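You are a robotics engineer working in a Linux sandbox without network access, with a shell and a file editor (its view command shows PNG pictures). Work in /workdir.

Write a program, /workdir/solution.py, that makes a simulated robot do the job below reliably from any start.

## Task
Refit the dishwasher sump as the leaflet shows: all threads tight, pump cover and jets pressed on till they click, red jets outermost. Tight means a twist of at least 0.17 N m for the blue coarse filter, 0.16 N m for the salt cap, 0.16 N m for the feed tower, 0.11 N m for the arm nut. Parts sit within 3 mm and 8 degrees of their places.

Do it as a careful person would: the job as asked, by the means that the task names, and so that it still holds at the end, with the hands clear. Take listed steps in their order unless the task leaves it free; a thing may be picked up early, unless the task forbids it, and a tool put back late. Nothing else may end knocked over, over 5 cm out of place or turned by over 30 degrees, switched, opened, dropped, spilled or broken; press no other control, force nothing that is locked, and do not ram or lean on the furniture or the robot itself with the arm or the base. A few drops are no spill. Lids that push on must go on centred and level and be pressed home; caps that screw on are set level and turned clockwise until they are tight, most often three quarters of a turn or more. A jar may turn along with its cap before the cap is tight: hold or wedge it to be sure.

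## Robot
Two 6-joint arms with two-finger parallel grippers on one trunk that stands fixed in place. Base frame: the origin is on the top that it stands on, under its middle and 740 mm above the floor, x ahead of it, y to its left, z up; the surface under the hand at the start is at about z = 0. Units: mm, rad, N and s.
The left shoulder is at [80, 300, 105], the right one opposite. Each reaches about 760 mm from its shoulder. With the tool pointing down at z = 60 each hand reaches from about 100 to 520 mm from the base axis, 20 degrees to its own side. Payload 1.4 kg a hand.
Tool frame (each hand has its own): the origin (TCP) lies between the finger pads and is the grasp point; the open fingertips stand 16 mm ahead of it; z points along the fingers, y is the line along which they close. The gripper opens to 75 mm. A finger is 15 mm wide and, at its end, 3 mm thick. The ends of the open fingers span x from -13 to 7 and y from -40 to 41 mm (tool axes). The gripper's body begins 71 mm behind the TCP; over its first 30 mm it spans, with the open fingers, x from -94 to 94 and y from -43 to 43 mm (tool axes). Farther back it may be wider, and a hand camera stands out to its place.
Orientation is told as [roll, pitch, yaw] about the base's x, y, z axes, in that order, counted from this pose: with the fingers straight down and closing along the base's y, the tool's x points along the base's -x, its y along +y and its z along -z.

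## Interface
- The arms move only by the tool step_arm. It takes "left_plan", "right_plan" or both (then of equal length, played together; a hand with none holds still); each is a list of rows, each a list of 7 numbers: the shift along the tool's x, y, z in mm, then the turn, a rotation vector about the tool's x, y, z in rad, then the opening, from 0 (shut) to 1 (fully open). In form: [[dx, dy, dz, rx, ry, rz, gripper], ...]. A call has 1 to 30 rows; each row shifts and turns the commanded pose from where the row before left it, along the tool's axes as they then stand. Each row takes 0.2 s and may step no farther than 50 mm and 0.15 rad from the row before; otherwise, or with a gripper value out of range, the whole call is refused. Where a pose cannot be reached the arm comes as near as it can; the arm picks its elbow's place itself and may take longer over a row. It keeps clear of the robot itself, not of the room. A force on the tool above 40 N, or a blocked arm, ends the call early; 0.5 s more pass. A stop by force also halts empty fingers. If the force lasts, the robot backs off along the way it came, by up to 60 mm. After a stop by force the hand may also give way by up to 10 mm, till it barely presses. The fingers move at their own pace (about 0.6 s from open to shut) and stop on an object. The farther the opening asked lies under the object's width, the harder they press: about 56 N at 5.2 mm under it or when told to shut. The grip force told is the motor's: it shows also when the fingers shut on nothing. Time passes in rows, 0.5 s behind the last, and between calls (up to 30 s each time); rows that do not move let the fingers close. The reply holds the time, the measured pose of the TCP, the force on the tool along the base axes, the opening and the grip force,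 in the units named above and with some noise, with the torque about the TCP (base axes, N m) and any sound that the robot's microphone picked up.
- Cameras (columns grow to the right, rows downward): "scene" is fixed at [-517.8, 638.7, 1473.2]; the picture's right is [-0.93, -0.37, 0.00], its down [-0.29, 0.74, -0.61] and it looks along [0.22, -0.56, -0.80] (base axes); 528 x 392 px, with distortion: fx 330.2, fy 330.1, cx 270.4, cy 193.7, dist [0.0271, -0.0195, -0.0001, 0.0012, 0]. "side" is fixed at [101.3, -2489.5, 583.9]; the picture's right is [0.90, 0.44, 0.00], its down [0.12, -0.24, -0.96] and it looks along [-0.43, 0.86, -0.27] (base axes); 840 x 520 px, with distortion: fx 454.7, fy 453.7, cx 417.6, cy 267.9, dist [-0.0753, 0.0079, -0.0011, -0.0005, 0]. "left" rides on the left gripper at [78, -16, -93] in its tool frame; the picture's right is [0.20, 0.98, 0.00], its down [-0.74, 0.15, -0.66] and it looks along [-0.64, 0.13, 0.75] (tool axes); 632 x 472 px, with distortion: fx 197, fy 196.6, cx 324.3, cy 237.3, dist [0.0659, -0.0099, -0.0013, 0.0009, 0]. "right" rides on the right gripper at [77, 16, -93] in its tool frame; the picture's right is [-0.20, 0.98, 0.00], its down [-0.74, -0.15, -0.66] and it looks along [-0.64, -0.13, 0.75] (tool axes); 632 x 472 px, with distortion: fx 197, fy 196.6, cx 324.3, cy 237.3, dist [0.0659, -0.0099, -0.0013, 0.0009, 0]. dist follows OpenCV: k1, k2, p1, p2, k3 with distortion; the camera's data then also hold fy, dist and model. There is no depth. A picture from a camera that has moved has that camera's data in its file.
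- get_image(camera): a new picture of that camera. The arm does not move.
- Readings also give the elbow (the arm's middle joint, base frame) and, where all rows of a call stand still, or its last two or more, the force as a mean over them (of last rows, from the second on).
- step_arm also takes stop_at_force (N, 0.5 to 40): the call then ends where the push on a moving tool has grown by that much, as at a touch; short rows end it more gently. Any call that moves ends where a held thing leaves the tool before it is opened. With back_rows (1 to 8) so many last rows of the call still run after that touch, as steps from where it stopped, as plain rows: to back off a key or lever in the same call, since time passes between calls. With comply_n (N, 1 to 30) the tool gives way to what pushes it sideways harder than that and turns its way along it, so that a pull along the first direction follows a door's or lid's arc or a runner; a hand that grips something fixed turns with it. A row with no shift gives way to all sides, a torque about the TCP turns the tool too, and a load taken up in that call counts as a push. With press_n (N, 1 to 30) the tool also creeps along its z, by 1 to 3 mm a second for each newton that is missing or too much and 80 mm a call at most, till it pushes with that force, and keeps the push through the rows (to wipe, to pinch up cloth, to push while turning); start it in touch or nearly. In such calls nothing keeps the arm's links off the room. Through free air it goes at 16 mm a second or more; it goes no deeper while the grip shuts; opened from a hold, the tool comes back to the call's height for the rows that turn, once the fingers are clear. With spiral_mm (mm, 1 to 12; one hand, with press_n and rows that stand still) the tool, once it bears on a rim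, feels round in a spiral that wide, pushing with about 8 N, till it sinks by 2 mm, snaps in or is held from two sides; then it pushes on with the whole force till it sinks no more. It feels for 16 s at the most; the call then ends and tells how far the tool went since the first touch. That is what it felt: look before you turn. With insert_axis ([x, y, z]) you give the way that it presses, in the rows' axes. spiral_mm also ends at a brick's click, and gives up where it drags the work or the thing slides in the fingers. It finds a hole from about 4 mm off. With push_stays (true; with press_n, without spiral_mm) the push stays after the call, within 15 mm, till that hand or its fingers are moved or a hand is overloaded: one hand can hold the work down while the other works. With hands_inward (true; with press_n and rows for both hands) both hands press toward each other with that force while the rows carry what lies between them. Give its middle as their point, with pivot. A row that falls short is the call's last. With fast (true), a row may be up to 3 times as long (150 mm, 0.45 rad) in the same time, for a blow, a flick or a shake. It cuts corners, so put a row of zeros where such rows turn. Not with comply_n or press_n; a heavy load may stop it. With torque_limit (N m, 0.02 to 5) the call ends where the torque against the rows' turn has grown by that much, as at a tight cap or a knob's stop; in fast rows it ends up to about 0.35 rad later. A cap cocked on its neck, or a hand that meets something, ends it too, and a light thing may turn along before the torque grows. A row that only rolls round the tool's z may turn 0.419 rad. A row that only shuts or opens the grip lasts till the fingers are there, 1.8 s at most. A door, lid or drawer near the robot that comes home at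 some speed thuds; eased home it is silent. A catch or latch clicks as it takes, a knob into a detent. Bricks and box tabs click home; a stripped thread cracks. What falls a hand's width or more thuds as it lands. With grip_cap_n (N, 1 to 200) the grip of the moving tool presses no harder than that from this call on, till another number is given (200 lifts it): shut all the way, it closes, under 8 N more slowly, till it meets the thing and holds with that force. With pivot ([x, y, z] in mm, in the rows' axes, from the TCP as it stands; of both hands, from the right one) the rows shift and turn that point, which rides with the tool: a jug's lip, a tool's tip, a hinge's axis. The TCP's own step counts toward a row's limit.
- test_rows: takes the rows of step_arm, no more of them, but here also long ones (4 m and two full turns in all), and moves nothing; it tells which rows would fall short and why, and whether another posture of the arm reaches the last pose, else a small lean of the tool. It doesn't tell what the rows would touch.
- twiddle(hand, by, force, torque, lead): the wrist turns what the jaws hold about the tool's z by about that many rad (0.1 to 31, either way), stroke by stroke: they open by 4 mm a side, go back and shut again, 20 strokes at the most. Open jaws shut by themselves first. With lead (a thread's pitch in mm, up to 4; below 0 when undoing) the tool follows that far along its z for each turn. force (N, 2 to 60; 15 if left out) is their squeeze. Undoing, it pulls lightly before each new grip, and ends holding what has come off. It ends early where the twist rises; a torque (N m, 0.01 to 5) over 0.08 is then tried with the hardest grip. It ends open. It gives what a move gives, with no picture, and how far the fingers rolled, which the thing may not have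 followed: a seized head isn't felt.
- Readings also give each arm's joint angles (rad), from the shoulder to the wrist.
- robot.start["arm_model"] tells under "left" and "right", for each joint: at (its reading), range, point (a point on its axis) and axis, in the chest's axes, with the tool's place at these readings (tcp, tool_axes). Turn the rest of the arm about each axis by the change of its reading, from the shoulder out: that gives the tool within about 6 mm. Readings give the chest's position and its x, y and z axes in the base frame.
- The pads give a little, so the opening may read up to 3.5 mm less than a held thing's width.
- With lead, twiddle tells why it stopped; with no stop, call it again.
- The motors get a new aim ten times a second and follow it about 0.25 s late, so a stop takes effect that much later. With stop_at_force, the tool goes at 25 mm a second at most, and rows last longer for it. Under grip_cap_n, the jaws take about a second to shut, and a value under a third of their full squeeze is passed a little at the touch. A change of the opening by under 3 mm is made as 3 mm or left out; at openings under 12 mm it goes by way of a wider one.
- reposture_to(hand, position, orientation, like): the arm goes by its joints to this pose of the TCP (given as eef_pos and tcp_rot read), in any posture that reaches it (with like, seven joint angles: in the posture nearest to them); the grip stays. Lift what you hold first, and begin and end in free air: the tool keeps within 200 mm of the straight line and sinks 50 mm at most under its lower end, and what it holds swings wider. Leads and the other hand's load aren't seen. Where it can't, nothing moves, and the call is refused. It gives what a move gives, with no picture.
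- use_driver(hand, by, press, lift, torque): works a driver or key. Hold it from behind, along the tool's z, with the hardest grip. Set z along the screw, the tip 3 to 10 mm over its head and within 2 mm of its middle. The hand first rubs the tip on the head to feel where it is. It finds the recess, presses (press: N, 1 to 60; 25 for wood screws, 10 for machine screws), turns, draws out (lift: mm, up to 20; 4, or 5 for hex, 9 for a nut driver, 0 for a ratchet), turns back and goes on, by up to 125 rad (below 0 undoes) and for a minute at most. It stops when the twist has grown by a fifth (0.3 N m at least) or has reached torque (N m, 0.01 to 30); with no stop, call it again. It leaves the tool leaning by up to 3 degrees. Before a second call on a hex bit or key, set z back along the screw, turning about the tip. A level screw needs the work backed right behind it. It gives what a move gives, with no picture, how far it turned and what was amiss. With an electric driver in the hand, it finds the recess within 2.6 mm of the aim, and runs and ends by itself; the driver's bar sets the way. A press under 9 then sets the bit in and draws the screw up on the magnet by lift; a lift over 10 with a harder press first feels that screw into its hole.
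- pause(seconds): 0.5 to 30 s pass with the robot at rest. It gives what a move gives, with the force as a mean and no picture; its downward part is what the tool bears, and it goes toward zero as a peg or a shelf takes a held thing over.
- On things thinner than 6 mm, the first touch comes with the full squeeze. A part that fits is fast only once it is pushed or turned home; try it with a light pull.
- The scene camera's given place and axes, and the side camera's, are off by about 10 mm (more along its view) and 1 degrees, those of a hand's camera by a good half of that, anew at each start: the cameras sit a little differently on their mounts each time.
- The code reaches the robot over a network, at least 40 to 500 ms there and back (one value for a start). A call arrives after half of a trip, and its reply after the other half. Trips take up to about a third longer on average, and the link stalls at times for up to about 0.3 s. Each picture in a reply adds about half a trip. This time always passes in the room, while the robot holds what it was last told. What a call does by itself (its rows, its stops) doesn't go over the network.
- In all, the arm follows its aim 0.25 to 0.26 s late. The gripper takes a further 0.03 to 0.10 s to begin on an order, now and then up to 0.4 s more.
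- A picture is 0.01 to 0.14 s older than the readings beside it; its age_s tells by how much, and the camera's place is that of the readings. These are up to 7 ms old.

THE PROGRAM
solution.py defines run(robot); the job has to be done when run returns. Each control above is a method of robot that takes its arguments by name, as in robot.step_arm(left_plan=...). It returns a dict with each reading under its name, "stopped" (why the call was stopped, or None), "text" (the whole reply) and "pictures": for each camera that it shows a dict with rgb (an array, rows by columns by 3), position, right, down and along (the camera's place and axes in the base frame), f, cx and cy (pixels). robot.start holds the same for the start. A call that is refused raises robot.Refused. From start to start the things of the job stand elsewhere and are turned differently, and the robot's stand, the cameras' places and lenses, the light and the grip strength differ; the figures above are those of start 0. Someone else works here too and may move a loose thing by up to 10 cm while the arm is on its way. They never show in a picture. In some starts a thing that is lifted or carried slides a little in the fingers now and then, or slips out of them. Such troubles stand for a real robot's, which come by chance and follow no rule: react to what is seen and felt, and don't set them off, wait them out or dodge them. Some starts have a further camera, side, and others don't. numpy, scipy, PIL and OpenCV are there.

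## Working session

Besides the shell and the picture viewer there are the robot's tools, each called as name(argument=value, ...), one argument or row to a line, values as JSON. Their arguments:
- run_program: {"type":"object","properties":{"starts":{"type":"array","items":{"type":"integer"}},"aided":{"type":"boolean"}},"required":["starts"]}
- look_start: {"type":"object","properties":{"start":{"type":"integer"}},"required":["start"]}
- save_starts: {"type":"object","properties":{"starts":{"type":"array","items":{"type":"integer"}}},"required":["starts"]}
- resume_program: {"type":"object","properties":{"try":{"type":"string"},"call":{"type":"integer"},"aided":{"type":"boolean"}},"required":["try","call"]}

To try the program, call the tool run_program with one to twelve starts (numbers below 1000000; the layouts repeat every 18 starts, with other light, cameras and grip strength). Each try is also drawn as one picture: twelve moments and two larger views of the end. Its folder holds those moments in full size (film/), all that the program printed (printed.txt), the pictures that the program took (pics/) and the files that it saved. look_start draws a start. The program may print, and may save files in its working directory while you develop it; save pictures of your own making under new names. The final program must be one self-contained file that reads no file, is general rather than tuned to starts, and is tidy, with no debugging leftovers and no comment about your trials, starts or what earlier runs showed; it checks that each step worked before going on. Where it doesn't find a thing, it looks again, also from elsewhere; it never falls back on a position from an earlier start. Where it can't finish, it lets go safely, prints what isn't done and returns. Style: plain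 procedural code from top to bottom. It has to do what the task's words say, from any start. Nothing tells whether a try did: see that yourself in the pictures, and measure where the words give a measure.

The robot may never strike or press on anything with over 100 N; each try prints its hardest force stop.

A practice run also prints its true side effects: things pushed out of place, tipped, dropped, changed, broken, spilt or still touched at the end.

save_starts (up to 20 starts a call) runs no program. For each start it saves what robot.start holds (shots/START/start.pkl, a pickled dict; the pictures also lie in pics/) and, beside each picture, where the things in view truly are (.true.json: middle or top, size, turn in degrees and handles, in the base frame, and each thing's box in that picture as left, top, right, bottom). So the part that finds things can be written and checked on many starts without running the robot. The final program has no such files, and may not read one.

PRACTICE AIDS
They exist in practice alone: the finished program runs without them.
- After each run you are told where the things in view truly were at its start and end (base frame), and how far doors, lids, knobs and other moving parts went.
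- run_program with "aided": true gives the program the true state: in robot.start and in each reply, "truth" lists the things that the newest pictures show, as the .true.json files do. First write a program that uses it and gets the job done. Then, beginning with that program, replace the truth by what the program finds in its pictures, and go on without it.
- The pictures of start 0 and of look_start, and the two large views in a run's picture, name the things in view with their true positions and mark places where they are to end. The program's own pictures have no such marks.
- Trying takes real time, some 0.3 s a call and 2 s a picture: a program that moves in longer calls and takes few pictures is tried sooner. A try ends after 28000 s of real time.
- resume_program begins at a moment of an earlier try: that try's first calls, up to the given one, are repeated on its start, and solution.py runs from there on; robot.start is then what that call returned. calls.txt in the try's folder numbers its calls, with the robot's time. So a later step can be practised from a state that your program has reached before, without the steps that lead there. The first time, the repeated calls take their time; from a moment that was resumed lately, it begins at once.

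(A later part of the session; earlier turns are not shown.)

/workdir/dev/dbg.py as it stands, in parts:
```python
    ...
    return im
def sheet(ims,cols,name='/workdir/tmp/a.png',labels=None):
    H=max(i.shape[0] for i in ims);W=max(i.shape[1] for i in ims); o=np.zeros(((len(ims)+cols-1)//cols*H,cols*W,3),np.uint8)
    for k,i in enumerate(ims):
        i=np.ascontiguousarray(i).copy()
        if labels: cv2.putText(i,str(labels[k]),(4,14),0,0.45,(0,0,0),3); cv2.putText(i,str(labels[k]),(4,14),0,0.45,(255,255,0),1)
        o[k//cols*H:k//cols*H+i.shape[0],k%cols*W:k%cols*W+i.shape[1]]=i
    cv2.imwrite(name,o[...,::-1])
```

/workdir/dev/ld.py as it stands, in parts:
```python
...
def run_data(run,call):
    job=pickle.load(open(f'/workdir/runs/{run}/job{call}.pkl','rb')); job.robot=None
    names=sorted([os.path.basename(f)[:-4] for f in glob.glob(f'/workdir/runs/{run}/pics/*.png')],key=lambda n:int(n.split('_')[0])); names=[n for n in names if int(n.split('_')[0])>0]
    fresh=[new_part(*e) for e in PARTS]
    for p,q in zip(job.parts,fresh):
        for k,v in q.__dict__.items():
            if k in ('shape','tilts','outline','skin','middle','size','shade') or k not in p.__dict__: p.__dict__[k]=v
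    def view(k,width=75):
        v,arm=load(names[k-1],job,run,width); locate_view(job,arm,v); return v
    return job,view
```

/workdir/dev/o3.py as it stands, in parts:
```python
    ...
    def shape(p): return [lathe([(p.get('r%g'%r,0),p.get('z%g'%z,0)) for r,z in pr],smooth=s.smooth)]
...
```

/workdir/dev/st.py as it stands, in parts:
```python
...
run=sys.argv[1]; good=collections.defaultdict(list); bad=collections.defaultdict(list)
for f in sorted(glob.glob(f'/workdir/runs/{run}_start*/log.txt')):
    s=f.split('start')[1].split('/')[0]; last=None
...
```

run_program(
  starts=[55,56,57,58,59,60,61,62,66,68,69,70],
)

```text
start 55: the program ran to its end; ended at 1521 s after 771 calls; force stops 0; side effects: none; picture: runs/020_start55/film.png
truly, at the start (base frame, mm): pump impeller middle [201.0, -411.0, 20.0], turned 35.0 degrees; flat sieve middle [433.0, 195.0, 19.0], turned -90.0 degrees; fine filter middle [475.0, 325.0, 32.0], turned -108.0 degrees; salt strainer middle [343.0, -255.0, 24.0], turned -90.0 degrees; yellow bearing ring middle [253.0, 195.0, 26.0], turned -90.0 degrees; spray arm middle [148.0, -7.0, 13.0], turned -76.0 degrees; pump cover middle [222.0, -213.0, 28.0], turned -46.0 degrees; blue coarse filter middle [322.0, 345.0, 37.0], turned 117.0 degrees; salt cap middle [455.0, -359.0, 27.0], turned -46.0 degrees; feed tower middle [335.0, 194.0, 28.0], turned -105.0 degrees; arm nut middle [195.0, 244.0, 10.0], turned -82.0 degrees; red jet middle [386.0, -218.0, 20.0], turned 171.0 degrees; green jet middle [491.0, -470.0, 9.0], turned -136.0 degrees; green jet middle [434.0, -440.0, 20.0], turned 76.0 degrees; red jet middle [382.0, -426.0, 20.0], turned -26.0 degrees; dishwasher sump middle [400.0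, -40.0, 32.0], turned -90.0 degrees
truly, at the end (base frame, mm): pump impeller middle [348.0, -92.0, 49.0], turned 162.0 degrees; flat sieve middle [382.0, 42.0, 43.0], turned -115.0 degrees; fine filter middle [383.0, 42.0, 56.0], turned -155.0 degrees; salt strainer middle [435.0, -140.0, 48.0], turned -69.0 degrees; yellow bearing ring middle [422.0, -41.0, 102.0], turned -127.0 degrees; spray arm middle [422.0, -41.0, 119.0], turned -90.0 degrees; pump cover middle [348.0, -92.0, 52.0], turned -18.0 degrees; blue coarse filter middle [383.0, 42.0, 63.0], turned 125.0 degrees; salt cap middle [436.0, -140.0, 51.0], turned 48.0 degrees; feed tower middle [422.0, -40.0, 87.0], turned -134.0 degrees; arm nut middle [422.0, -40.0, 135.0], turned -81.0 degrees; red jet middle [422.0, -166.0, 131.0], turned 170.0 degrees; green jet middle [422.0, 27.0, 131.0], turned 2.0 degrees; green jet middle [422.0, -109.0, 131.0], turned 121.0 degrees; red jet middle [422.0, 84.0, 131.0], turned 33.0 degrees; red tea towel middle [366.0, -631.0, 25.0], its own corners [[510.0, -647.0, 1.0], [363.0, -567.0, 3.0], [269.0, -710.0, 1.0], [381.0, -702.0, 1.0]], 21% lying open
The sump is refitted.

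start 56: the program ran to its end; ended at 1343 s after 718 calls; force stops 0; side effects: none; picture: runs/020_start56/film.png
truly, at the start (base frame, mm): pump impeller middle [172.0, 42.0, 14.0], turned -60.0 degrees; flat sieve middle [457.0, 384.0, 19.0], turned -167.0 degrees; fine filter middle [409.0, 556.0, 32.0], turned 12.0 degrees; salt strainer middle [301.0, -32.0, 24.0], turned -158.0 degrees; yellow bearing ring middle [253.0, 395.0, 26.0], turned -90.0 degrees; spray arm middle [246.0, 160.0, 24.0], turned -90.0 degrees; pump cover middle [194.0, -142.0, 23.0], turned -112.0 degrees; blue coarse filter middle [323.0, 541.0, 37.0], turned -46.0 degrees; salt cap middle [442.0, -273.0, 22.0], turned -70.0 degrees; feed tower middle [356.0, 422.0, 28.0], turned -21.0 degrees; arm nut middle [181.0, 375.0, 10.0], turned -178.0 degrees; red jet middle [389.0, -16.0, 20.0], turned 134.0 degrees; green jet middle [306.0, -180.0, 20.0], turned -93.0 degrees; green jet middle [461.0, -196.0, 20.0], turned 93.0 degrees; red jet middle [497.0, -106.0, 20.0], turned 113.0 degrees; red tea towel middle [366.0, -431.0, 25.0], its own corners [[510.0, -447.0, 1.0], [363.0, -367.0, 3.0], [269.0, -510.0, 1.0], [381.0, -502.0, 1.0]], 21% lying open
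truly, at the end (base frame, mm): flat sieve middle [381.0, 242.0, 43.0], turned -178.0 degrees; fine filter middle [382.0, 242.0, 56.0], turned -43.0 degrees; salt strainer middle [435.0, 60.0, 48.0], turned -136.0 degrees; yellow bearing ring middle [422.0, 159.0, 102.0], turned -153.0 degrees; spray arm middle [422.0, 159.0, 119.0], turned -87.0 degrees; pump cover middle [348.0, 108.0, 52.0], turned -75.0 degrees; blue coarse filter middle [382.0, 242.0, 63.0], turned -38.0 degrees; salt cap middle [436.0, 60.0, 51.0], turned 80.0 degrees; feed tower middle [422.0, 160.0, 87.0], turned 167.0 degrees; arm nut middle [422.0, 160.0, 135.0], turned 147.0 degrees; red jet middle [416.0, 284.0, 131.0], turned 145.0 degrees; green jet middle [425.0, 91.0, 131.0], turned -61.0 degrees; green jet middle [419.0, 227.0, 131.0], turned 129.0 degrees; red jet middle [428.0, 35.0, 131.0], turned 141.0 degrees; red tea towel middle [366.0, -431.0, 25.0], its own corners [[510.0, -447.0, 1.0], [363.0, -367.0, 3.0], [269.0, -510.0, 1.0], [381.0, -502.0, 1.0]], 21% lying open; beige work board middle [358.0, 160.0, 11.0], turned -90.0 degrees
The sump is refitted.

start 57: the program ran to its end; ended at 1391 s after 742 calls; force stops 0; side effects: none; picture: runs/020_start57/film.png
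truly, at the start (base frame, mm): pump impeller middle [242.0, -329.0, 25.0], turned 81.0 degrees; flat sieve middle [457.0, 352.0, 19.0], turned 98.0 degrees; fine filter middle [355.0, 427.0, 32.0], turned -156.0 degrees; salt strainer middle [362.0, -157.0, 24.0], turned -11.0 degrees; yellow bearing ring middle [253.0, 295.0, 26.0], turned -90.0 degrees; spray arm middle [186.0, 78.0, 13.0], turned -92.0 degrees; pump cover middle [188.0, -228.0, 22.0], turned 21.0 degrees; blue coarse filter middle [488.0, 473.0, 37.0], turned -164.0 degrees; salt cap middle [479.0, -262.0, 27.0], turned -28.0 degrees; feed tower middle [347.0, 349.0, 28.0], turned -45.0 degrees; arm nut middle [280.0, 345.0, 21.0], turned 127.0 degrees; red jet middle [415.0, -136.0, 20.0], turned -15.0 degrees; green jet middle [419.0, -218.0, 20.0], turned -80.0 degrees; green jet middle [306.0, -320.0, 20.0], turned -106.0 degrees; red jet middle [412.0, -368.0, 9.0], turned -54.0 degrees; dishwasher sump middle [400.0, 60.0, 32.0], turned -90.0 degrees
truly, at the end (base frame, mm): pump impeller middle [348.0, 8.0, 49.0], turned 168.0 degrees; flat sieve middle [382.0, 141.0, 43.0], turned 59.0 degrees; fine filter middle [383.0, 142.0, 56.0], turned 155.0 degrees; salt strainer middle [435.0, -41.0, 48.0], turned -1.0 degrees; yellow bearing ring middle [422.0, 59.0, 102.0], turned -152.0 degrees; spray arm middle [422.0, 59.0, 119.0], turned -92.0 degrees; pump cover middle [348.0, 8.0, 52.0], turned -30.0 degrees; blue coarse filter middle [382.0, 142.0, 63.0], turned -155.0 degrees; salt cap middle [435.0, -41.0, 51.0], turned 54.0 degrees; feed tower middle [422.0, 59.0, 87.0], turned 153.0 degrees; arm nut middle [422.0, 59.0, 135.0], turned 102.0 degrees; red jet middle [417.0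, -66.0, 131.0], turned -47.0 degrees; green jet middle [424.0, 127.0, 131.0], turned -47.0 degrees; green jet middle [419.0, -9.0, 131.0], turned -72.0 degrees; red jet middle [426.0, 184.0, 131.0], turned 115.0 degrees; red tea towel middle [366.0, -531.0, 25.0], its own corners [[510.0, -547.0, 1.0], [363.0, -467.0, 3.0], [269.0, -610.0, 1.0], [381.0, -602.0, 1.0]], 21% lying open
The sump is refitted.

start 58: the program ran to its end; ended at 1365 s after 817 calls; force stops 0; side effects: none; picture: runs/020_start58/film.png
truly, at the start (base frame, mm): pump impeller middle [238.0, -107.0, 25.0], turned 98.0 degrees; flat sieve middle [433.0, 295.0, 19.0], turned -90.0 degrees; fine filter middle [354.0, 471.0, 32.0], turned -101.0 degrees; salt strainer middle [375.0, -127.0, 24.0], turned -132.0 degrees; yellow bearing ring middle [253.0, 295.0, 26.0], turned -90.0 degrees; spray arm middle [245.0, 97.0, 24.0], turned 88.0 degrees; pump cover middle [227.0, -273.0, 28.0], turned -4.0 degrees; blue coarse filter middle [292.0, 372.0, 37.0], turned -26.0 degrees; salt cap middle [322.0, -280.0, 27.0], turned 163.0 degrees; feed tower middle [464.0, 452.0, 27.0], turned -14.0 degrees; arm nut middle [152.0, 355.0, 10.0], turned 159.0 degrees; red jet middle [530.0, -158.0, 9.0], turned 73.0 degrees; green jet middle [432.0, -329.0, 20.0], turned -133.0 degrees; green jet middle [495.0, -369.0, 8.0], turned 180.0 degrees; red jet middle [482.0, -253.0, 20.0], turned 151.0 degrees; dishwasher sump middle [400.0, 60.0, 32.0], turned -90.0 degrees
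truly, at the end (base frame, mm): pump impeller middle [348.0, 8.0, 49.0], turned 110.0 degrees; flat sieve middle [383.0, 142.0, 43.0], turned -123.0 degrees; fine filter middle [383.0, 142.0, 56.0], turned -171.0 degrees; salt strainer middle [436.0, -40.0, 48.0], turned -121.0 degrees; spray arm middle [423.0, 59.0, 119.0], turned 91.0 degrees; pump cover middle [348.0, 8.0, 52.0], turned 72.0 degrees; blue coarse filter middle [383.0, 142.0, 63.0], turned -18.0 degrees; salt cap middle [436.0, -40.0, 51.0], turned -115.0 degrees; arm nut middle [422.0, 60.0, 135.0], turned 15.0 degrees; red jet middle [420.0, 184.0, 131.0], turned 168.0 degrees; green jet middle [424.0, -9.0, 131.0], turned -93.0 degrees; red jet middle [425.0, -66.0, 131.0], turned -176.0 degrees; red tea towel middle [366.0, -531.0, 25.0], its own corners [[510.0, -547.0, 1.0], [363.0, -467.0, 3.0], [269.0, -610.0, 1.0], [381.0, -602.0, 1.0]], 21% lying open
red jet: no hand can take it where it lies
red jet: no hand can take it where it lies
The sump is refitted.

start 59: the program ran to its end; ended at 1312 s after 735 calls; force stops 0; side effects: none; picture: runs/020_start59/film.png
truly, at the start (base frame, mm): flat sieve middle [341.0, 406.0, 19.0], turned -81.0 degrees; fine filter middle [515.0, 441.0, 28.0], turned 2.0 degrees; salt strainer middle [343.0, -55.0, 24.0], turned -90.0 degrees; yellow bearing ring middle [253.0, 395.0, 26.0], turned -90.0 degrees; spray arm middle [219.0, 177.0, 24.0], turned -90.0 degrees; pump cover middle [272.0, -220.0, 28.0], turned 151.0 degrees; blue coarse filter middle [377.0, 517.0, 37.0], turned -167.0 degrees; salt cap middle [426.0, -273.0, 22.0], turned -164.0 degrees; feed tower middle [532.0, 716.0, 17.0], turned 68.0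 degrees; arm nut middle [162.0, 392.0, 10.0], turned 143.0 degrees; red jet middle [458.0, -14.0, 20.0], turned -77.0 degrees; red jet middle [392.0, -139.0, 20.0], turned -171.0 degrees; red tea towel middle [366.0, -431.0, 25.0], its own corners [[510.0, -447.0, 1.0], [363.0, -367.0, 3.0], [269.0, -510.0, 1.0], [381.0, -502.0, 1.0]], 21% lying open; tidy rail middle [256.0, 480.0, -231.0], turned -90.0 degrees; outlet tee middle [346.0, -286.0, -231.0], turned -90.0 degrees; beige work board middle [358.0, 160.0, 11.0], turned -90.0 degrees
truly, at the end (base frame, mm): flat sieve middle [383.0, 241.0, 43.0], turned -113.0 degrees; fine filter middle [382.0, 242.0, 56.0], turned -29.0 degrees; salt strainer middle [436.0, 60.0, 48.0], turned -74.0 degrees; spray arm middle [422.0, 159.0, 119.0], turned -87.0 degrees; pump cover middle [348.0, 108.0, 52.0], turned -177.0 degrees; blue coarse filter middle [382.0, 242.0, 63.0], turned -142.0 degrees; salt cap middle [436.0, 60.0, 51.0], turned -19.0 degrees; feed tower middle [422.0, 160.0, 87.0], turned 48.0 degrees; arm nut middle [422.0, 160.0, 135.0], turned -150.0 degrees; red jet middle [415.0, 284.0, 131.0], turned -176.0 degrees; green jet middle [418.0, 227.0, 131.0], turned 175.0 degrees; green jet middle [425.0, 91.0, 131.0], turned 172.0 degrees; red tea towel middle [366.0, -431.0, 25.0], its own corners [[510.0, -447.0, 1.0], [363.0, -367.0, 3.0], [269.0, -510.0, 1.0], [381.0, -502.0, 1.0]], 21% lying open; beige work board middle [358.0, 160.0, 11.0], turned -90.0 degrees; dishwasher sump middle [400.0, 160.0, 32.0], turned -90.0 degrees; tidy rail middle [256.0, 480.0, -231.0], turned -90.0 degrees
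feed tower: the hand did not get down to it
The sump is refitted.

start 60: the program ran to its end; ended at 1413 s after 745 calls; force stops 0; side effects: none; picture: runs/020_start60/film.png
truly, at the start (base frame, mm): pump impeller middle [156.0, -79.0, 14.0], turned 33.0 degrees; flat sieve middle [433.0, 295.0, 19.0], turned -90.0 degrees; fine filter middle [330.0, 525.0, 23.0], turned -174.0 degrees; salt strainer middle [343.0, -155.0, 24.0], turned -90.0 degrees; yellow bearing ring middle [253.0, 295.0, 26.0], turned -90.0 degrees; spray arm middle [246.0, 60.0, 24.0], turned -90.0 degrees; pump cover middle [273.0, -188.0, 28.0], turned 51.0 degrees; blue coarse filter middle [420.0, 446.0, 37.0], turned -127.0 degrees; salt cap middle [296.0, -312.0, 27.0], turned -161.0 degrees; feed tower middle [327.0, 281.0, 28.0], turned -105.0 degrees; arm nut middle [223.0, 247.0, 21.0], turned -99.0 degrees; red jet middle [493.0, -130.0, 20.0], turned -68.0 degrees; green jet middle [409.0, -182.0, 20.0], turned -113.0 degrees; green jet middle [388.0, -411.0, 8.0], turned -9.0 degrees; red jet middle [441.0, -342.0, 20.0], turned -115.0 degrees; dishwasher sump middle [400.0, 60.0, 32.0], turned -90.0 degrees
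truly, at the end (base frame, mm): flat sieve middle [382.0, 142.0, 43.0], turned -116.0 degrees; fine filter middle [382.0, 142.0, 56.0], turned 138.0 degrees; salt strainer middle [435.0, -40.0, 48.0], turned -91.0 degrees; yellow bearing ring middle [422.0, 60.0, 102.0], turned -143.0 degrees; spray arm middle [422.0, 60.0, 119.0], turned -94.0 degrees; pump cover middle [348.0, 8.0, 52.0], turned 71.0 degrees; blue coarse filter middle [382.0, 142.0, 63.0], turned -124.0 degrees; salt cap middle [436.0, -40.0, 51.0], turned -68.0 degrees; feed tower middle [422.0, 60.0, 87.0], turned 91.0 degrees; arm nut middle [422.0, 60.0, 135.0], turned -102.0 degrees; red jet middle [431.0, 184.0, 131.0], turned -77.0 degrees; green jet middle [417.0, -8.0, 131.0], turned -103.0 degrees; green jet middle [427.0, 128.0, 131.0], turned -102.0 degrees; red tea towel middle [366.0, -531.0, 25.0], its own corners [[510.0, -547.0, 1.0], [363.0, -467.0, 3.0], [269.0, -610.0, 1.0], [381.0, -602.0, 1.0]], 21% lying open
The sump is refitted.

start 61: the program ran to its end; ended at 1384 s after 761 calls; force stops 0; side effects: none; picture: runs/020_start61/film.png
truly, at the start (base frame, mm): pump impeller middle [162.0, 85.0, 14.0], turned -43.0 degrees; flat sieve middle [433.0, 295.0, 19.0], turned -90.0 degrees; fine filter middle [403.0, 390.0, 32.0], turned -173.0 degrees; salt strainer middle [399.0, -123.0, 24.0], turned -135.0 degrees; yellow bearing ring middle [253.0, 295.0, 26.0], turned -90.0 degrees; spray arm middle [246.0, 60.0, 24.0], turned -90.0 degrees; pump cover middle [172.0, -84.0, 17.0], turned 2.0 degrees; blue coarse filter middle [294.0, 459.0, 37.0], turned -37.0 degrees; salt cap middle [479.0, -350.0, 27.0], turned -159.0 degrees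; feed tower middle [502.0, 470.0, 27.0], turned 47.0 degrees; arm nut middle [148.0, 312.0, 10.0], turned 9.0 degrees; red jet middle [456.0, -105.0, 20.0], turned 26.0 degrees; green jet middle [401.0, -170.0, 20.0], turned -90.0 degrees; red jet middle [410.0, -378.0, 9.0], turned -36.0 degrees; dishwasher sump middle [400.0, 60.0, 32.0], turned -90.0 degrees; red tea towel middle [366.0, -531.0, 25.0], its own corners [[510.0, -547.0, 1.0], [363.0, -467.0, 3.0], [269.0, -610.0, 1.0], [381.0, -602.0, 1.0]], 21% lying open
truly, at the end (base frame, mm): pump impeller middle [348.0, 8.0, 49.0], turned -25.0 degrees; flat sieve middle [381.0, 141.0, 43.0], turned -127.0 degrees; fine filter middle [381.0, 141.0, 56.0], turned 137.0 degrees; salt strainer middle [435.0, -40.0, 48.0], turned -122.0 degrees; yellow bearing ring middle [421.0, 59.0, 102.0], turned -153.0 degrees; spray arm middle [421.0, 59.0, 119.0], turned -91.0 degrees; pump cover middle [347.0, 8.0, 52.0], turned 27.0 degrees; blue coarse filter middle [382.0, 142.0, 63.0], turned -42.0 degrees; salt cap middle [435.0, -40.0, 51.0], turned -62.0 degrees; feed tower middle [421.0, 60.0, 87.0], turned -68.0 degrees; arm nut middle [421.0, 60.0, 135.0], turned 63.0 degrees; red jet middle [420.0, -66.0, 131.0], turned -50.0 degrees; green jet middle [420.0, -9.0, 131.0], turned -76.0 degrees; red jet middle [423.0, 184.0, 131.0], turned 145.0 degrees; red tea towel middle [366.0, -531.0, 25.0], its own corners [[510.0, -547.0, 1.0], [363.0, -467.0, 3.0], [269.0, -610.0, 1.0], [381.0, -602.0, 1.0]], 21% lying open
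arm nut: no hand can take it where it lies
The sump is refitted.

start 62: the program ran to its end; ended at 1208 s after 715 calls; force stops 0; side effects: none; picture: runs/020_start62/film.png
truly, at the start (base frame, mm): pump impeller middle [154.0, 20.0, 14.0], turned 127.0 degrees; flat sieve middle [433.0, 195.0, 19.0], turned -90.0 degrees; fine filter middle [473.0, 318.0, 32.0], turned 30.0 degrees; salt strainer middle [373.0, -219.0, 24.0], turned 87.0 degrees; yellow bearing ring middle [253.0, 195.0, 26.0], turned -90.0 degrees; spray arm middle [166.0, -316.0, 13.0], turned -99.0 degrees; pump cover middle [248.0, -25.0, 28.0], turned 87.0 degrees; blue coarse filter middle [343.0, 351.0, 37.0], turned 170.0 degrees; salt cap middle [326.0, -355.0, 27.0], turned 180.0 degrees; feed tower middle [333.0, 215.0, 63.0], turned -90.0 degrees; arm nut middle [194.0, 211.0, 10.0], turned -159.0 degrees; red jet middle [428.0, -210.0, 20.0], turned 145.0 degrees; green jet middle [485.0, -388.0, 20.0], turned 116.0 degrees; red jet middle [483.0, -324.0, 20.0], turned 36.0 degrees; dishwasher sump middle [400.0, -40.0, 32.0], turned -90.0 degrees; beige work board middle [358.0, -40.0, 11.0], turned -90.0 degrees
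truly, at the end (base frame, mm): pump impeller middle [348.0, -92.0, 49.0], turned 91.0 degrees; flat sieve middle [382.0, 41.0, 43.0], turned -131.0 degrees; fine filter middle [383.0, 42.0, 56.0], turned 21.0 degrees; salt strainer middle [435.0, -140.0, 48.0], turned 105.0 degrees; spray arm middle [422.0, -40.0, 119.0], turned -88.0 degrees; pump cover middle [348.0, -92.0, 52.0], turned 65.0 degrees; blue coarse filter middle [382.0, 42.0, 63.0], turned -174.0 degrees; salt cap middle [436.0, -140.0, 51.0], turned -91.0 degrees; feed tower middle [422.0, -40.0, 87.0], turned -75.0 degrees; arm nut middle [422.0, -40.0, 135.0], turned 171.0 degrees; green jet middle [425.0, -108.0, 131.0], turned -124.0 degrees; red tea towel middle [366.0, -631.0, 25.0], its own corners [[510.0, -647.0, 1.0], [363.0, -567.0, 3.0], [269.0, -710.0, 1.0], [381.0, -702.0, 1.0]], 21% lying open
The sump is refitted.

start 66: the program ran to its end; ended at 1265 s after 741 calls; force stops 0; side effects: none; picture: runs/020_start66/film.png
truly, at the start (base frame, mm): pump impeller middle [177.0, 23.0, 14.0], turned 60.0 degrees; flat sieve middle [433.0, 395.0, 19.0], turned -90.0 degrees; fine filter middle [358.0, 622.0, 23.0], turned 174.0 degrees; salt strainer middle [343.0, -55.0, 24.0], turned -90.0 degrees; yellow bearing ring middle [253.0, 395.0, 26.0], turned -90.0 degrees; spray arm middle [246.0, 160.0, 24.0], turned -90.0 degrees; pump cover middle [218.0, -155.0, 28.0], turned 154.0 degrees; blue coarse filter middle [301.0, 487.0, 37.0], turned 17.0 degrees; salt cap middle [509.0, -234.0, 25.0], turned -136.0 degrees; feed tower middle [333.0, 415.0, 63.0], turned -90.0 degrees; arm nut middle [170.0, 335.0, 10.0], turned -109.0 degrees; red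 jet middle [451.0, -48.0, 20.0], turned -102.0 degrees; green jet middle [343.0, -143.0, 20.0], turned 85.0 degrees; green jet middle [413.0, -86.0, 20.0], turned 169.0 degrees; red jet middle [313.0, -218.0, 20.0], turned 42.0 degrees; red tea towel middle [366.0, -431.0, 25.0], its own corners [[510.0, -447.0, 1.0], [363.0, -367.0, 3.0], [269.0, -510.0, 1.0], [381.0, -502.0, 1.0]], 21% lying open
truly, at the end (base frame, mm): flat sieve middle [382.0, 242.0, 43.0], turned -121.0 degrees; fine filter middle [382.0, 242.0, 56.0], turned 128.0 degrees; salt strainer middle [435.0, 60.0, 48.0], turned -66.0 degrees; yellow bearing ring middle [422.0, 160.0, 102.0], turned -158.0 degrees; spray arm middle [422.0, 160.0, 119.0], turned -89.0 degrees; pump cover middle [348.0, 108.0, 52.0], turned -169.0 degrees; blue coarse filter middle [382.0, 242.0, 63.0], turned 25.0 degrees; salt cap middle [436.0, 60.0, 51.0], turned -49.0 degrees; feed tower middle [422.0, 160.0, 87.0], turned -71.0 degrees; arm nut middle [422.0, 160.0, 135.0], turned -82.0 degrees; red jet middle [420.0, 285.0, 131.0], turned -59.0 degrees; green jet middle [423.0, 92.0, 131.0], turned 109.0 degrees; green jet middle [421.0, 228.0, 131.0], turned -152.0 degrees; red tea towel middle [366.0, -431.0, 25.0], its own corners [[510.0, -447.0, 1.0], [363.0, -367.0, 3.0], [269.0, -510.0, 1.0], [381.0, -502.0, 1.0]], 21% lying open; beige work board middle [358.0, 160.0, 11.0], turned -90.0 degrees; dishwasher sump middle [400.0, 160.0, 32.0], turned -90.0 degrees
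The sump is refitted.

start 68: the program ran to its end; ended at 1449 s after 840 calls; force stops 0; side effects: none; picture: runs/020_start68/film.png
truly, at the start (base frame, mm): pump impeller middle [177.0, 9.0, 14.0], turned -162.0 degrees; flat sieve middle [433.0, 345.0, 19.0], turned -90.0 degrees; fine filter middle [494.0, 446.0, 32.0], turned -20.0 degrees; salt strainer middle [479.0, -79.0, 24.0], turned -64.0 degrees; yellow bearing ring middle [253.0, 345.0, 26.0], turned -90.0 degrees; spray arm middle [246.0, 110.0, 24.0], turned -90.0 degrees; pump cover middle [162.0, -203.0, 17.0], turned -126.0 degrees; blue coarse filter middle [393.0, 569.0, 22.0], turned 17.0 degrees; salt cap middle [424.0, -206.0, 27.0], turned -127.0 degrees; feed tower middle [295.0, 435.0, 28.0], turned -9.0 degrees; arm nut middle [198.0, 356.0, 15.0], turned -89.0 degrees; red jet middle [412.0, -86.0, 20.0], turned 149.0 degrees; green jet middle [396.0, -297.0, 20.0], turned 12.0 degrees; green jet middle [532.0, -308.0, 9.0], turned 65.0 degrees; red tea towel middle [366.0, -481.0, 25.0], its own corners [[510.0, -497.0, 1.0], [363.0, -417.0, 3.0], [269.0, -560.0, 1.0], [381.0, -552.0, 1.0]], 21% lying open; outlet tee middle [346.0, -336.0, -231.0], turned -90.0 degrees
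truly, at the end (base frame, mm): flat sieve middle [382.0, 193.0, 43.0], turned -115.0 degrees; fine filter middle [382.0, 192.0, 56.0], turned -94.0 degrees; salt strainer middle [436.0, 11.0, 48.0], turned -45.0 degrees; yellow bearing ring middle [422.0, 110.0, 102.0], turned -159.0 degrees; spray arm middle [422.0, 111.0, 119.0], turned -89.0 degrees; pump cover middle [348.0, 58.0, 52.0], turned -42.0 degrees; blue coarse filter middle [382.0, 192.0, 63.0], turned -76.0 degrees; salt cap middle [436.0, 10.0, 51.0], turned -33.0 degrees; feed tower middle [422.0, 110.0, 87.0], turned 161.0 degrees; arm nut middle [422.0, 110.0, 135.0], turned -81.0 degrees; red jet middle [424.0, -14.0, 131.0], turned 136.0 degrees; green jet middle [423.0, 43.0, 131.0], turned 66.0 degrees; green jet middle [421.0, 179.0, 131.0], turned 145.0 degrees; red jet middle [420.0, 236.0, 131.0], turned 44.0 degrees; red tea towel middle [366.0, -481.0, 25.0], its own corners [[510.0, -497.0, 1.0], [363.0, -417.0, 3.0], [269.0, -560.0, 1.0], [381.0, -552.0, 1.0]], 21% lying open
The sump is refitted.

start 69: the program ran to its end; ended at 1433 s after 752 calls; force stops 0; side effects: none; picture: runs/020_start69/film.png
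truly, at the start (base frame, mm): pump impeller middle [176.0, 99.0, 14.0], turned -16.0 degrees; flat sieve middle [433.0, 345.0, 19.0], turned -90.0 degrees; fine filter middle [440.0, 488.0, 32.0], turned -130.0 degrees; salt strainer middle [350.0, -93.0, 24.0], turned 100.0 degrees; yellow bearing ring middle [253.0, 345.0, 26.0], turned -90.0 degrees; spray arm middle [246.0, 110.0, 24.0], turned -90.0 degrees; pump cover middle [168.0, -132.0, 17.0], turned -127.0 degrees; blue coarse filter middle [345.0, 581.0, 23.0], turned -12.0 degrees; salt cap middle [409.0, -175.0, 27.0], turned -165.0 degrees; feed tower middle [320.0, 457.0, 28.0], turned -91.0 degrees; arm nut middle [194.0, 382.0, 10.0], turned 144.0 degrees; red jet middle [404.0, -102.0, 20.0], turned -89.0 degrees; green jet middle [400.0, -254.0, 20.0], turned 177.0 degrees; green jet middle [298.0, -214.0, 20.0], turned 150.0 degrees; red jet middle [515.0, -117.0, 8.0], turned 92.0 degrees; red tea towel middle [366.0, -481.0, 25.0], its own corners [[510.0, -497.0, 1.0], [363.0, -417.0, 3.0], [269.0, -560.0, 1.0], [381.0, -552.0, 1.0]], 21% lying open
truly, at the end (base frame, mm): pump impeller middle [349.0, 58.0, 49.0], turned 12.0 degrees; flat sieve middle [383.0, 192.0, 43.0], turned -108.0 degrees; fine filter middle [383.0, 192.0, 56.0], turned -177.0 degrees; salt strainer middle [436.0, 10.0, 48.0], turned 109.0 degrees; yellow bearing ring middle [422.0, 110.0, 102.0], turned -158.0 degrees; spray arm middle [422.0, 110.0, 119.0], turned -89.0 degrees; pump cover middle [348.0, 58.0, 52.0], turned -114.0 degrees; blue coarse filter middle [382.0, 192.0, 63.0], turned -57.0 degrees; salt cap middle [436.0, 10.0, 51.0], turned -82.0 degrees; feed tower middle [422.0, 110.0, 87.0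], turned -159.0 degrees; arm nut middle [422.0, 110.0, 135.0], turned 169.0 degrees; red jet middle [425.0, -15.0, 131.0], turned -79.0 degrees; green jet middle [423.0, 42.0, 131.0], turned -144.0 degrees; green jet middle [421.0, 178.0, 131.0], turned -165.0 degrees; red jet middle [420.0, 235.0, 131.0], turned 71.0 degrees; red tea towel middle [366.0, -481.0, 25.0], its own corners [[510.0, -497.0, 1.0], [363.0, -417.0, 3.0], [269.0, -560.0, 1.0], [381.0, -552.0, 1.0]], 21% lying open
The sump is refitted.

start 70: the program ran to its end; ended at 1194 s after 726 calls; force stops 0; side effects: none; picture: runs/020_start70/film.png
truly, at the start (base frame, mm): pump impeller middle [203.0, -3.0, 21.0], turned 178.0 degrees; flat sieve middle [433.0, 495.0, 19.0], turned -90.0 degrees; fine filter middle [521.0, 641.0, 27.0], turned -149.0 degrees; salt strainer middle [450.0, 64.0, 24.0], turned 55.0 degrees; yellow bearing ring middle [253.0, 495.0, 26.0], turned -90.0 degrees; spray arm middle [217.0, 317.0, 24.0], turned -89.0 degrees; pump cover middle [194.0, -74.0, 23.0], turned -68.0 degrees; blue coarse filter middle [403.0, 705.0, 22.0], turned 36.0 degrees; salt cap middle [344.0, -11.0, 27.0], turned -4.0 degrees; feed tower middle [331.0, 593.0, 28.0], turned 106.0 degrees; arm nut middle [176.0, 508.0, 10.0], turned -97.0 degrees; red jet middle [521.0, 49.0, 8.0], turned 88.0 degrees; green jet middle [482.0, 2.0, 20.0], turned 141.0 degrees; green jet middle [407.0, -168.0, 9.0], turned -139.0 degrees; red jet middle [416.0, -101.0, 20.0], turned -25.0 degrees; dishwasher sump middle [400.0, 260.0, 32.0], turned -90.0 degrees
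truly, at the end (base frame, mm): flat sieve middle [381.0, 342.0, 43.0], turned -111.0 degrees; fine filter middle [382.0, 342.0, 56.0], turned -165.0 degrees; salt strainer middle [435.0, 160.0, 48.0], turned 64.0 degrees; spray arm middle [422.0, 260.0, 119.0], turned -90.0 degrees; pump cover middle [347.0, 208.0, 52.0], turned -12.0 degrees; blue coarse filter middle [382.0, 342.0, 63.0], turned 90.0 degrees; salt cap middle [435.0, 160.0, 51.0], turned 79.0 degrees; feed tower middle [422.0, 260.0, 87.0], turned -116.0 degrees; arm nut middle [422.0, 260.0, 135.0], turned -112.0 degrees; red jet middle [421.0, 385.0, 131.0], turned 30.0 degrees; green jet middle [421.0, 328.0, 131.0], turned 177.0 degrees; green jet middle [422.0, 192.0, 131.0], turned -73.0 degrees; red jet middle [422.0, 135.0, 131.0], turned 1.0 degrees; red tea towel middle [366.0, -331.0, 25.0], its own corners [[510.0, -347.0, 1.0], [363.0, -267.0, 3.0], [269.0, -410.0, 1.0], [381.0, -402.0, 1.0]], 21% lying open; beige work board middle [358.0, 260.0, 11.0], turned -90.0 degrees; dishwasher sump middle [400.0, 260.0, 32.0], turned -90.0 degrees
The sump is refitted.
```

```bash
cd /workdir; ls runs/020_start62 runs/020_start62/film; head -c 1500 runs/020_start62/calls.txt; tail -n 5 runs/020_start62/calls.txt | cut -c1-400; ls runs/020_start62/pics | tail -6
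```

```text
runs/020_start62:
calls.txt
film
film.png
pics
printed.txt
solution.py

runs/020_start62/film:
00_0s.png
01_64s.png
02_100s.png
03_140s.png
04_194s.png
05_280s.png
06_392s.png
07_545s.png
08_762s.png
09_899s.png
10_1059s.png
11_1208s.png
1 1.4 s step_arm
2 1.5 s get_image
3 3.5 s step_arm
4 3.5 s get_image
5 5.2 s step_arm
6 5.2 s get_image
7 7.6 s step_arm
8 7.7 s get_image
9 10.3 s step_arm
10 10.4 s get_image
11 11.8 s step_arm
12 11.8 s get_image
13 13.4 s step_arm
14 13.5 s get_image
15 15.5 s step_arm
16 15.6 s get_image
17 17.2 s step_arm
18 17.2 s get_image
19 19.6 s step_arm
20 19.7 s get_image
21 22.3 s step_arm
22 22.4 s get_image
23 23.8 s step_arm
24 23.9 s get_image
25 56.7 s step_arm
26 56.7 s get_image
27 58.9 s step_arm
28 58.9 s get_image
29 63.6 s step_arm
30 63.6 s get_image
31 65.1 s step_arm
32 65.2 s get_image
33 67.0 s step_arm
34 68.2 s step_arm
35 68.2 s get_image
36 71.0 s step_arm
37 71.1 s get_image
38 72.0 s step_arm
39 72.8 s step_arm
40 73.8 s step_arm
41 74.7 s step_arm
42 75.9 s step_arm
43 76.7 s step_arm
44 77.8 s step_arm
45 79.0 s step_arm
46 79.2 s get_image
47 83.2 s step_arm
48 86.3 s step_arm
49 86.4 s get_image
50 88.5 s step_arm
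51 88.8 s get_image
52 92.4 s step_arm
53 92.6 s get_image
54 94.1 s step_arm
55 94.1 s get_image
56 95.2 s step_arm
57 96.3 s step_arm
58 97.5 s step_arm
59 97.5 s get_image
60 99.6 s step_arm
61 99.7 s get_image
62 100.6 s step_arm
63 101.6 s step_arm
64 102.8 s step_arm
65 103.9 s step_arm
66 104.7 s step_arm
67 105.5 s step_arm
68 106.6 s step_arm
69 107.8 s step_arm
70 107.9 s get_image
71 111.0 s step_arm
72 111.0 s get_image
73 113.2 s step_arm
74 113.3 s get_image
75 117.1 s step_arm
76 117.2 s get_image
77 118.7 s step_arm
78 118.7 711 1200.8 s step_arm
712 1200.9 s get_image
713 1202.2 s step_arm
714 1203.0 s step_arm
715 1207.5 s step_arm
757_right.json
757_right.png
761_right.json
761_right.png
768_right.json
768_right.png
```

View /workdir/runs/020_start62/film.png

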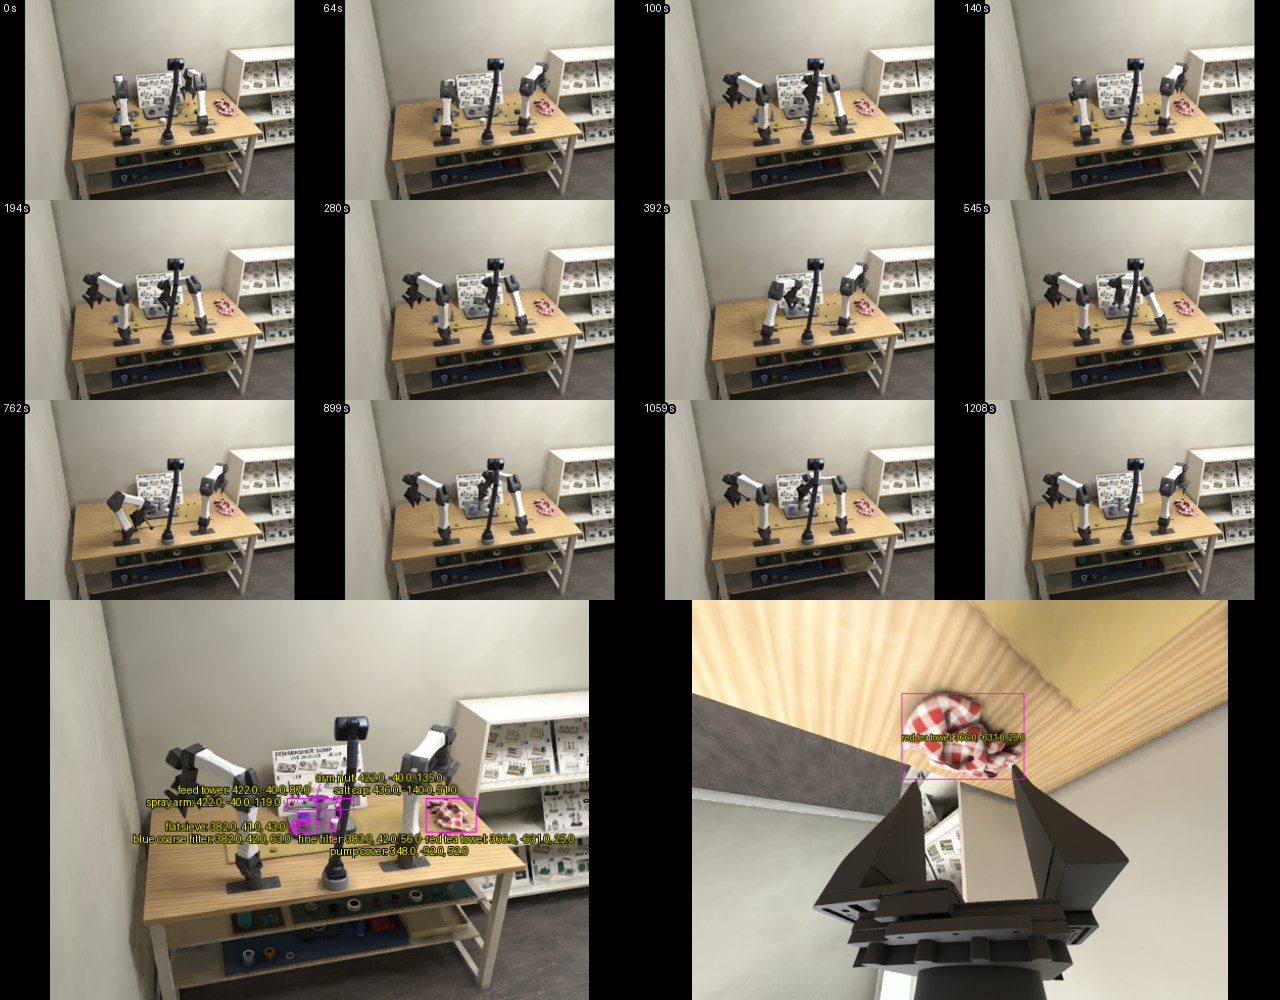

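```bash
cd /workdir; cat > dev/last.py <<'E'
import sys,glob,cv2,os,numpy as np
run=sys.argv[1]; back=int(sys.argv[2]); ims=[]
for d in sorted(glob.glob(f'/workdir/runs/{run}_start*')):
    if len(sys.argv)>3 and d.split('start')[1] not in sys.argv[3:]: continue
    fs=sorted(glob.glob(d+'/pics/*.png'),key=lambda f:int(os.path.basename(f).split('_')[0]))
    im=cv2.imread(fs[-back])[0:330,60:572].copy(); cv2.putText(im,d.split('start')[1],(5,25),0,0.9,(0,0,255),2); ims.append(im)
H,W=ims[0].shape[:2]; c=3; o=np.zeros(((len(ims)+c-1)//c*H,c*W,3),np.uint8)
for k,i in enumerate(ims): o[k//c*H:k//c*H+H,k%c*W:k%c*W+W]=i
cv2.imwrite('/workdir/tmp/a.png',o)
E
python dev/last.py 020 1
```

```text
(no output)
```

View /workdir/tmp/a.png

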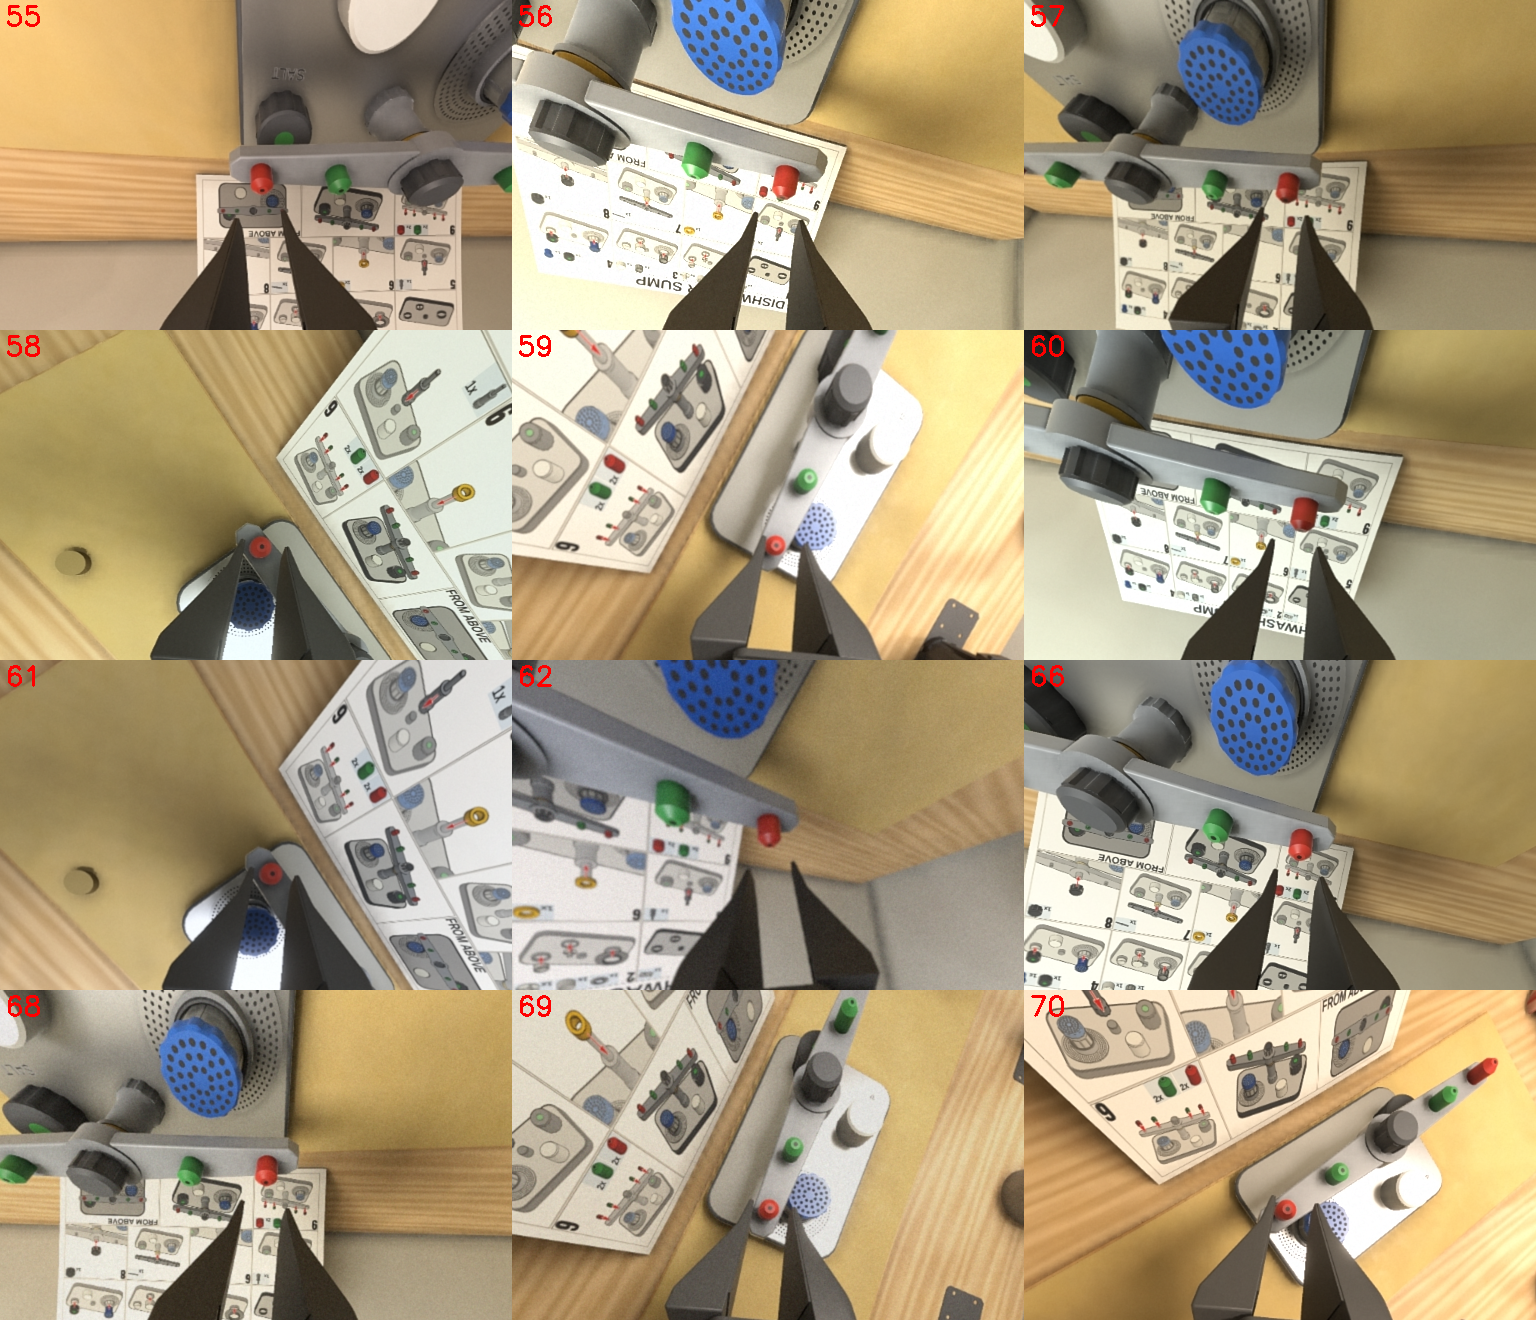

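```bash
cd /workdir; cat > dev/tw.py <<'E'
import glob,re,sys
for f in sorted(sum([glob.glob(f'/workdir/runs/{r}_start*/log.txt') for r in sys.argv[1:]],[])):
    cur=None; D={}
    for l in open(f):
        if l.startswith('PART'): cur=l[5:l.find(' call')]
        m=re.match(r'    stroke (\S+) .* tz (\S+)',l)
        if m: D.setdefault(cur,[]).append((float(m[1]),float(m[2])))
    print(f.split('/')[-2],' | '.join('%s %d: %s'%(k.split()[-1][:4],v[-1][0],' '.join('%.2f'%t for _,t in v[-5:])) for k,v in D.items()))
E
python dev/tw.py 019 015; grep -il crack runs/*/log.txt
```

```text
015_start18 cap 1089: -0.21 0.27 0.31 0.32 0.60 | filt 366: -0.22 0.25 0.37 0.32 0.73 | towe 1088: -0.11 0.19 0.35 0.21 0.65
015_start19 cap 1094: 0.22 0.27 0.33 0.34 0.88 | filt 367: 0.23 0.27 0.29 0.38 0.54 | towe 1091: 0.25 0.30 0.35 0.32 0.54
015_start20 cap 1092: -0.20 0.22 0.28 0.35 0.63 | filt 368: -0.08 0.16 0.34 0.36 0.56 | towe 1092: 0.15 -0.23 0.25 0.36 0.51 | nut 2130: 0.07 0.05 0.09 0.04 0.07
015_start22 cap 1088: -0.22 0.24 0.33 0.39 0.87 | filt 367: 0.25 0.36 0.35 0.33 0.68 | towe 1089: -0.20 0.27 0.26 0.30 0.82
015_start23 
015_start25 cap 1092: 0.15 0.31 0.24 0.32 0.77 | filt 366: 0.08 -0.30 0.26 0.31 0.56 | towe 1093: 0.20 0.29 0.31 0.35 0.73 | nut 2160: 0.09 0.04 -0.13 0.17 0.23
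015_start26 cap 1089: 0.25 0.28 0.28 0.34 0.61 | filt 368: 0.30 0.31 0.29 0.34 0.81 | towe 1089: 0.17 -0.10 0.30 0.28 0.55 | nut 90: 0.09
015_start29 
015_start31 cap 1092: 0.25 0.20 0.27 0.33 0.55 | filt 240: 0.08 0.07
015_start32 cap 1092: 0.23 0.27 0.31 0.32 0.81 | filt 417: 0.23 0.25 0.33 0.34 0.52 | towe 1096: 0.24 0.28 0.34 0.34 0.66
015_start34 cap 1096: 0.23 0.29 0.33 0.33 0.62 | filt 369: 0.24 0.33 0.35 0.35 0.81 | towe 1095: 0.07 -0.17 0.31 0.29 0.49 | nut 120: 0.03
015_start35 cap 1096: 0.27 0.28 0.29 0.42 0.65 | filt 368: 0.29 0.33 0.34 0.36 0.61 | towe 1092: 0.23 0.27 0.28 0.39 0.99
019_start21 cap 1092: 0.06 0.22 0.30 0.30 0.61 | filt 367: 0.24 0.29 0.34 0.31 0.68 | towe 1090: 0.21 0.25 0.34 0.30 0.60 | nut 2177: 0.06 -0.20 0.23 0.30 0.46
019_start24 cap 1091: 0.08 -0.12 0.17 -0.06 0.69 | filt 368: 0.25 0.32 0.35 0.38 0.65 | towe 1091: -0.21 0.28 0.36 0.31 0.86 | nut 2179: 0.20 0.19 -0.18 0.32 0.79
019_start27 cap 1091: 0.22 0.27 0.30 0.33 0.50 | filt 369: 0.25 0.39 0.37 0.38 0.96 | towe 1091: 0.22 0.27 0.30 0.34 0.58 | nut 2180: 0.06 0.10 0.15 0.06 0.76
019_start28 cap 1086: -0.14 0.24 0.30 0.30 0.53 | filt 366: -0.24 0.26 0.37 0.36 0.63 | towe 1089: 0.10 -0.21 0.30 0.29 0.62 | nut 2180: 0.08 -0.16 0.25 0.23 0.48
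019_start30 cap 1096: 0.29 0.29 0.33 0.37 0.99 | filt 371: 0.16 -0.27 0.34 0.34 0.79 | towe 1090: 0.21 0.28 0.27 0.34 0.56 | nut 2184: 0.07 0.06 0.11 -0.19 0.52
019_start33 cap 1087: 0.06 0.07 -0.24 0.30 0.87 | filt 365: 0.24 0.32 0.33 0.33 0.68 | towe 1087: 0.21 0.31 0.34 0.38 0.97 | nut 2167: 0.07 0.05 0.06 -0.06 0.59
019_start36 cap 1089: -0.16 0.25 0.24 0.34 0.70 | filt 367: 0.20 0.29 0.34 0.33 0.70 | towe 1085: -0.22 0.28 0.34 0.32 0.65 | nut 2189: 0.04 -0.12 0.23 0.31 0.62
019_start41 cap 1094: 0.21 0.29 0.32 0.35 0.84 | filt 367: -0.23 0.31 0.36 0.34 0.66 | towe 1091: 0.29 0.27 0.30 0.35 0.75 | nut 2179: 0.09 -0.20 0.19 0.26 0.84
019_start44 cap 1100: 0.25 0.30 0.28 0.33 0.88 | filt 367: -0.22 0.26 0.29 0.26 0.49 | towe 1095: 0.25 0.20 0.37 0.36 0.83
019_start47 cap 1089: 0.26 0.31 0.32 0.32 0.62 | filt 370: 0.29 0.31 0.35 0.40 1.08 | towe 1096: 0.27 0.33 0.30 0.35 1.00 | nut 2193: 0.10 0.06 -0.12 0.25 0.70
019_start49 cap 1096: 0.28 0.26 0.34 0.33 0.67 | filt 368: 0.05 -0.19 0.30 0.34 0.72 | towe 1093: 0.24 0.29 0.31 0.32 0.82 | nut 2179: -0.17 0.12 -0.21 0.25 0.42
019_start53 cap 1094: 0.28 0.29 0.33 0.32 0.66 | filt 368: -0.24 0.17 0.37 0.38 0.67 | towe 1090: -0.19 0.27 0.29 0.38 0.54 | nut 2177: 0.08 0.18 -0.22 0.22 0.54
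```

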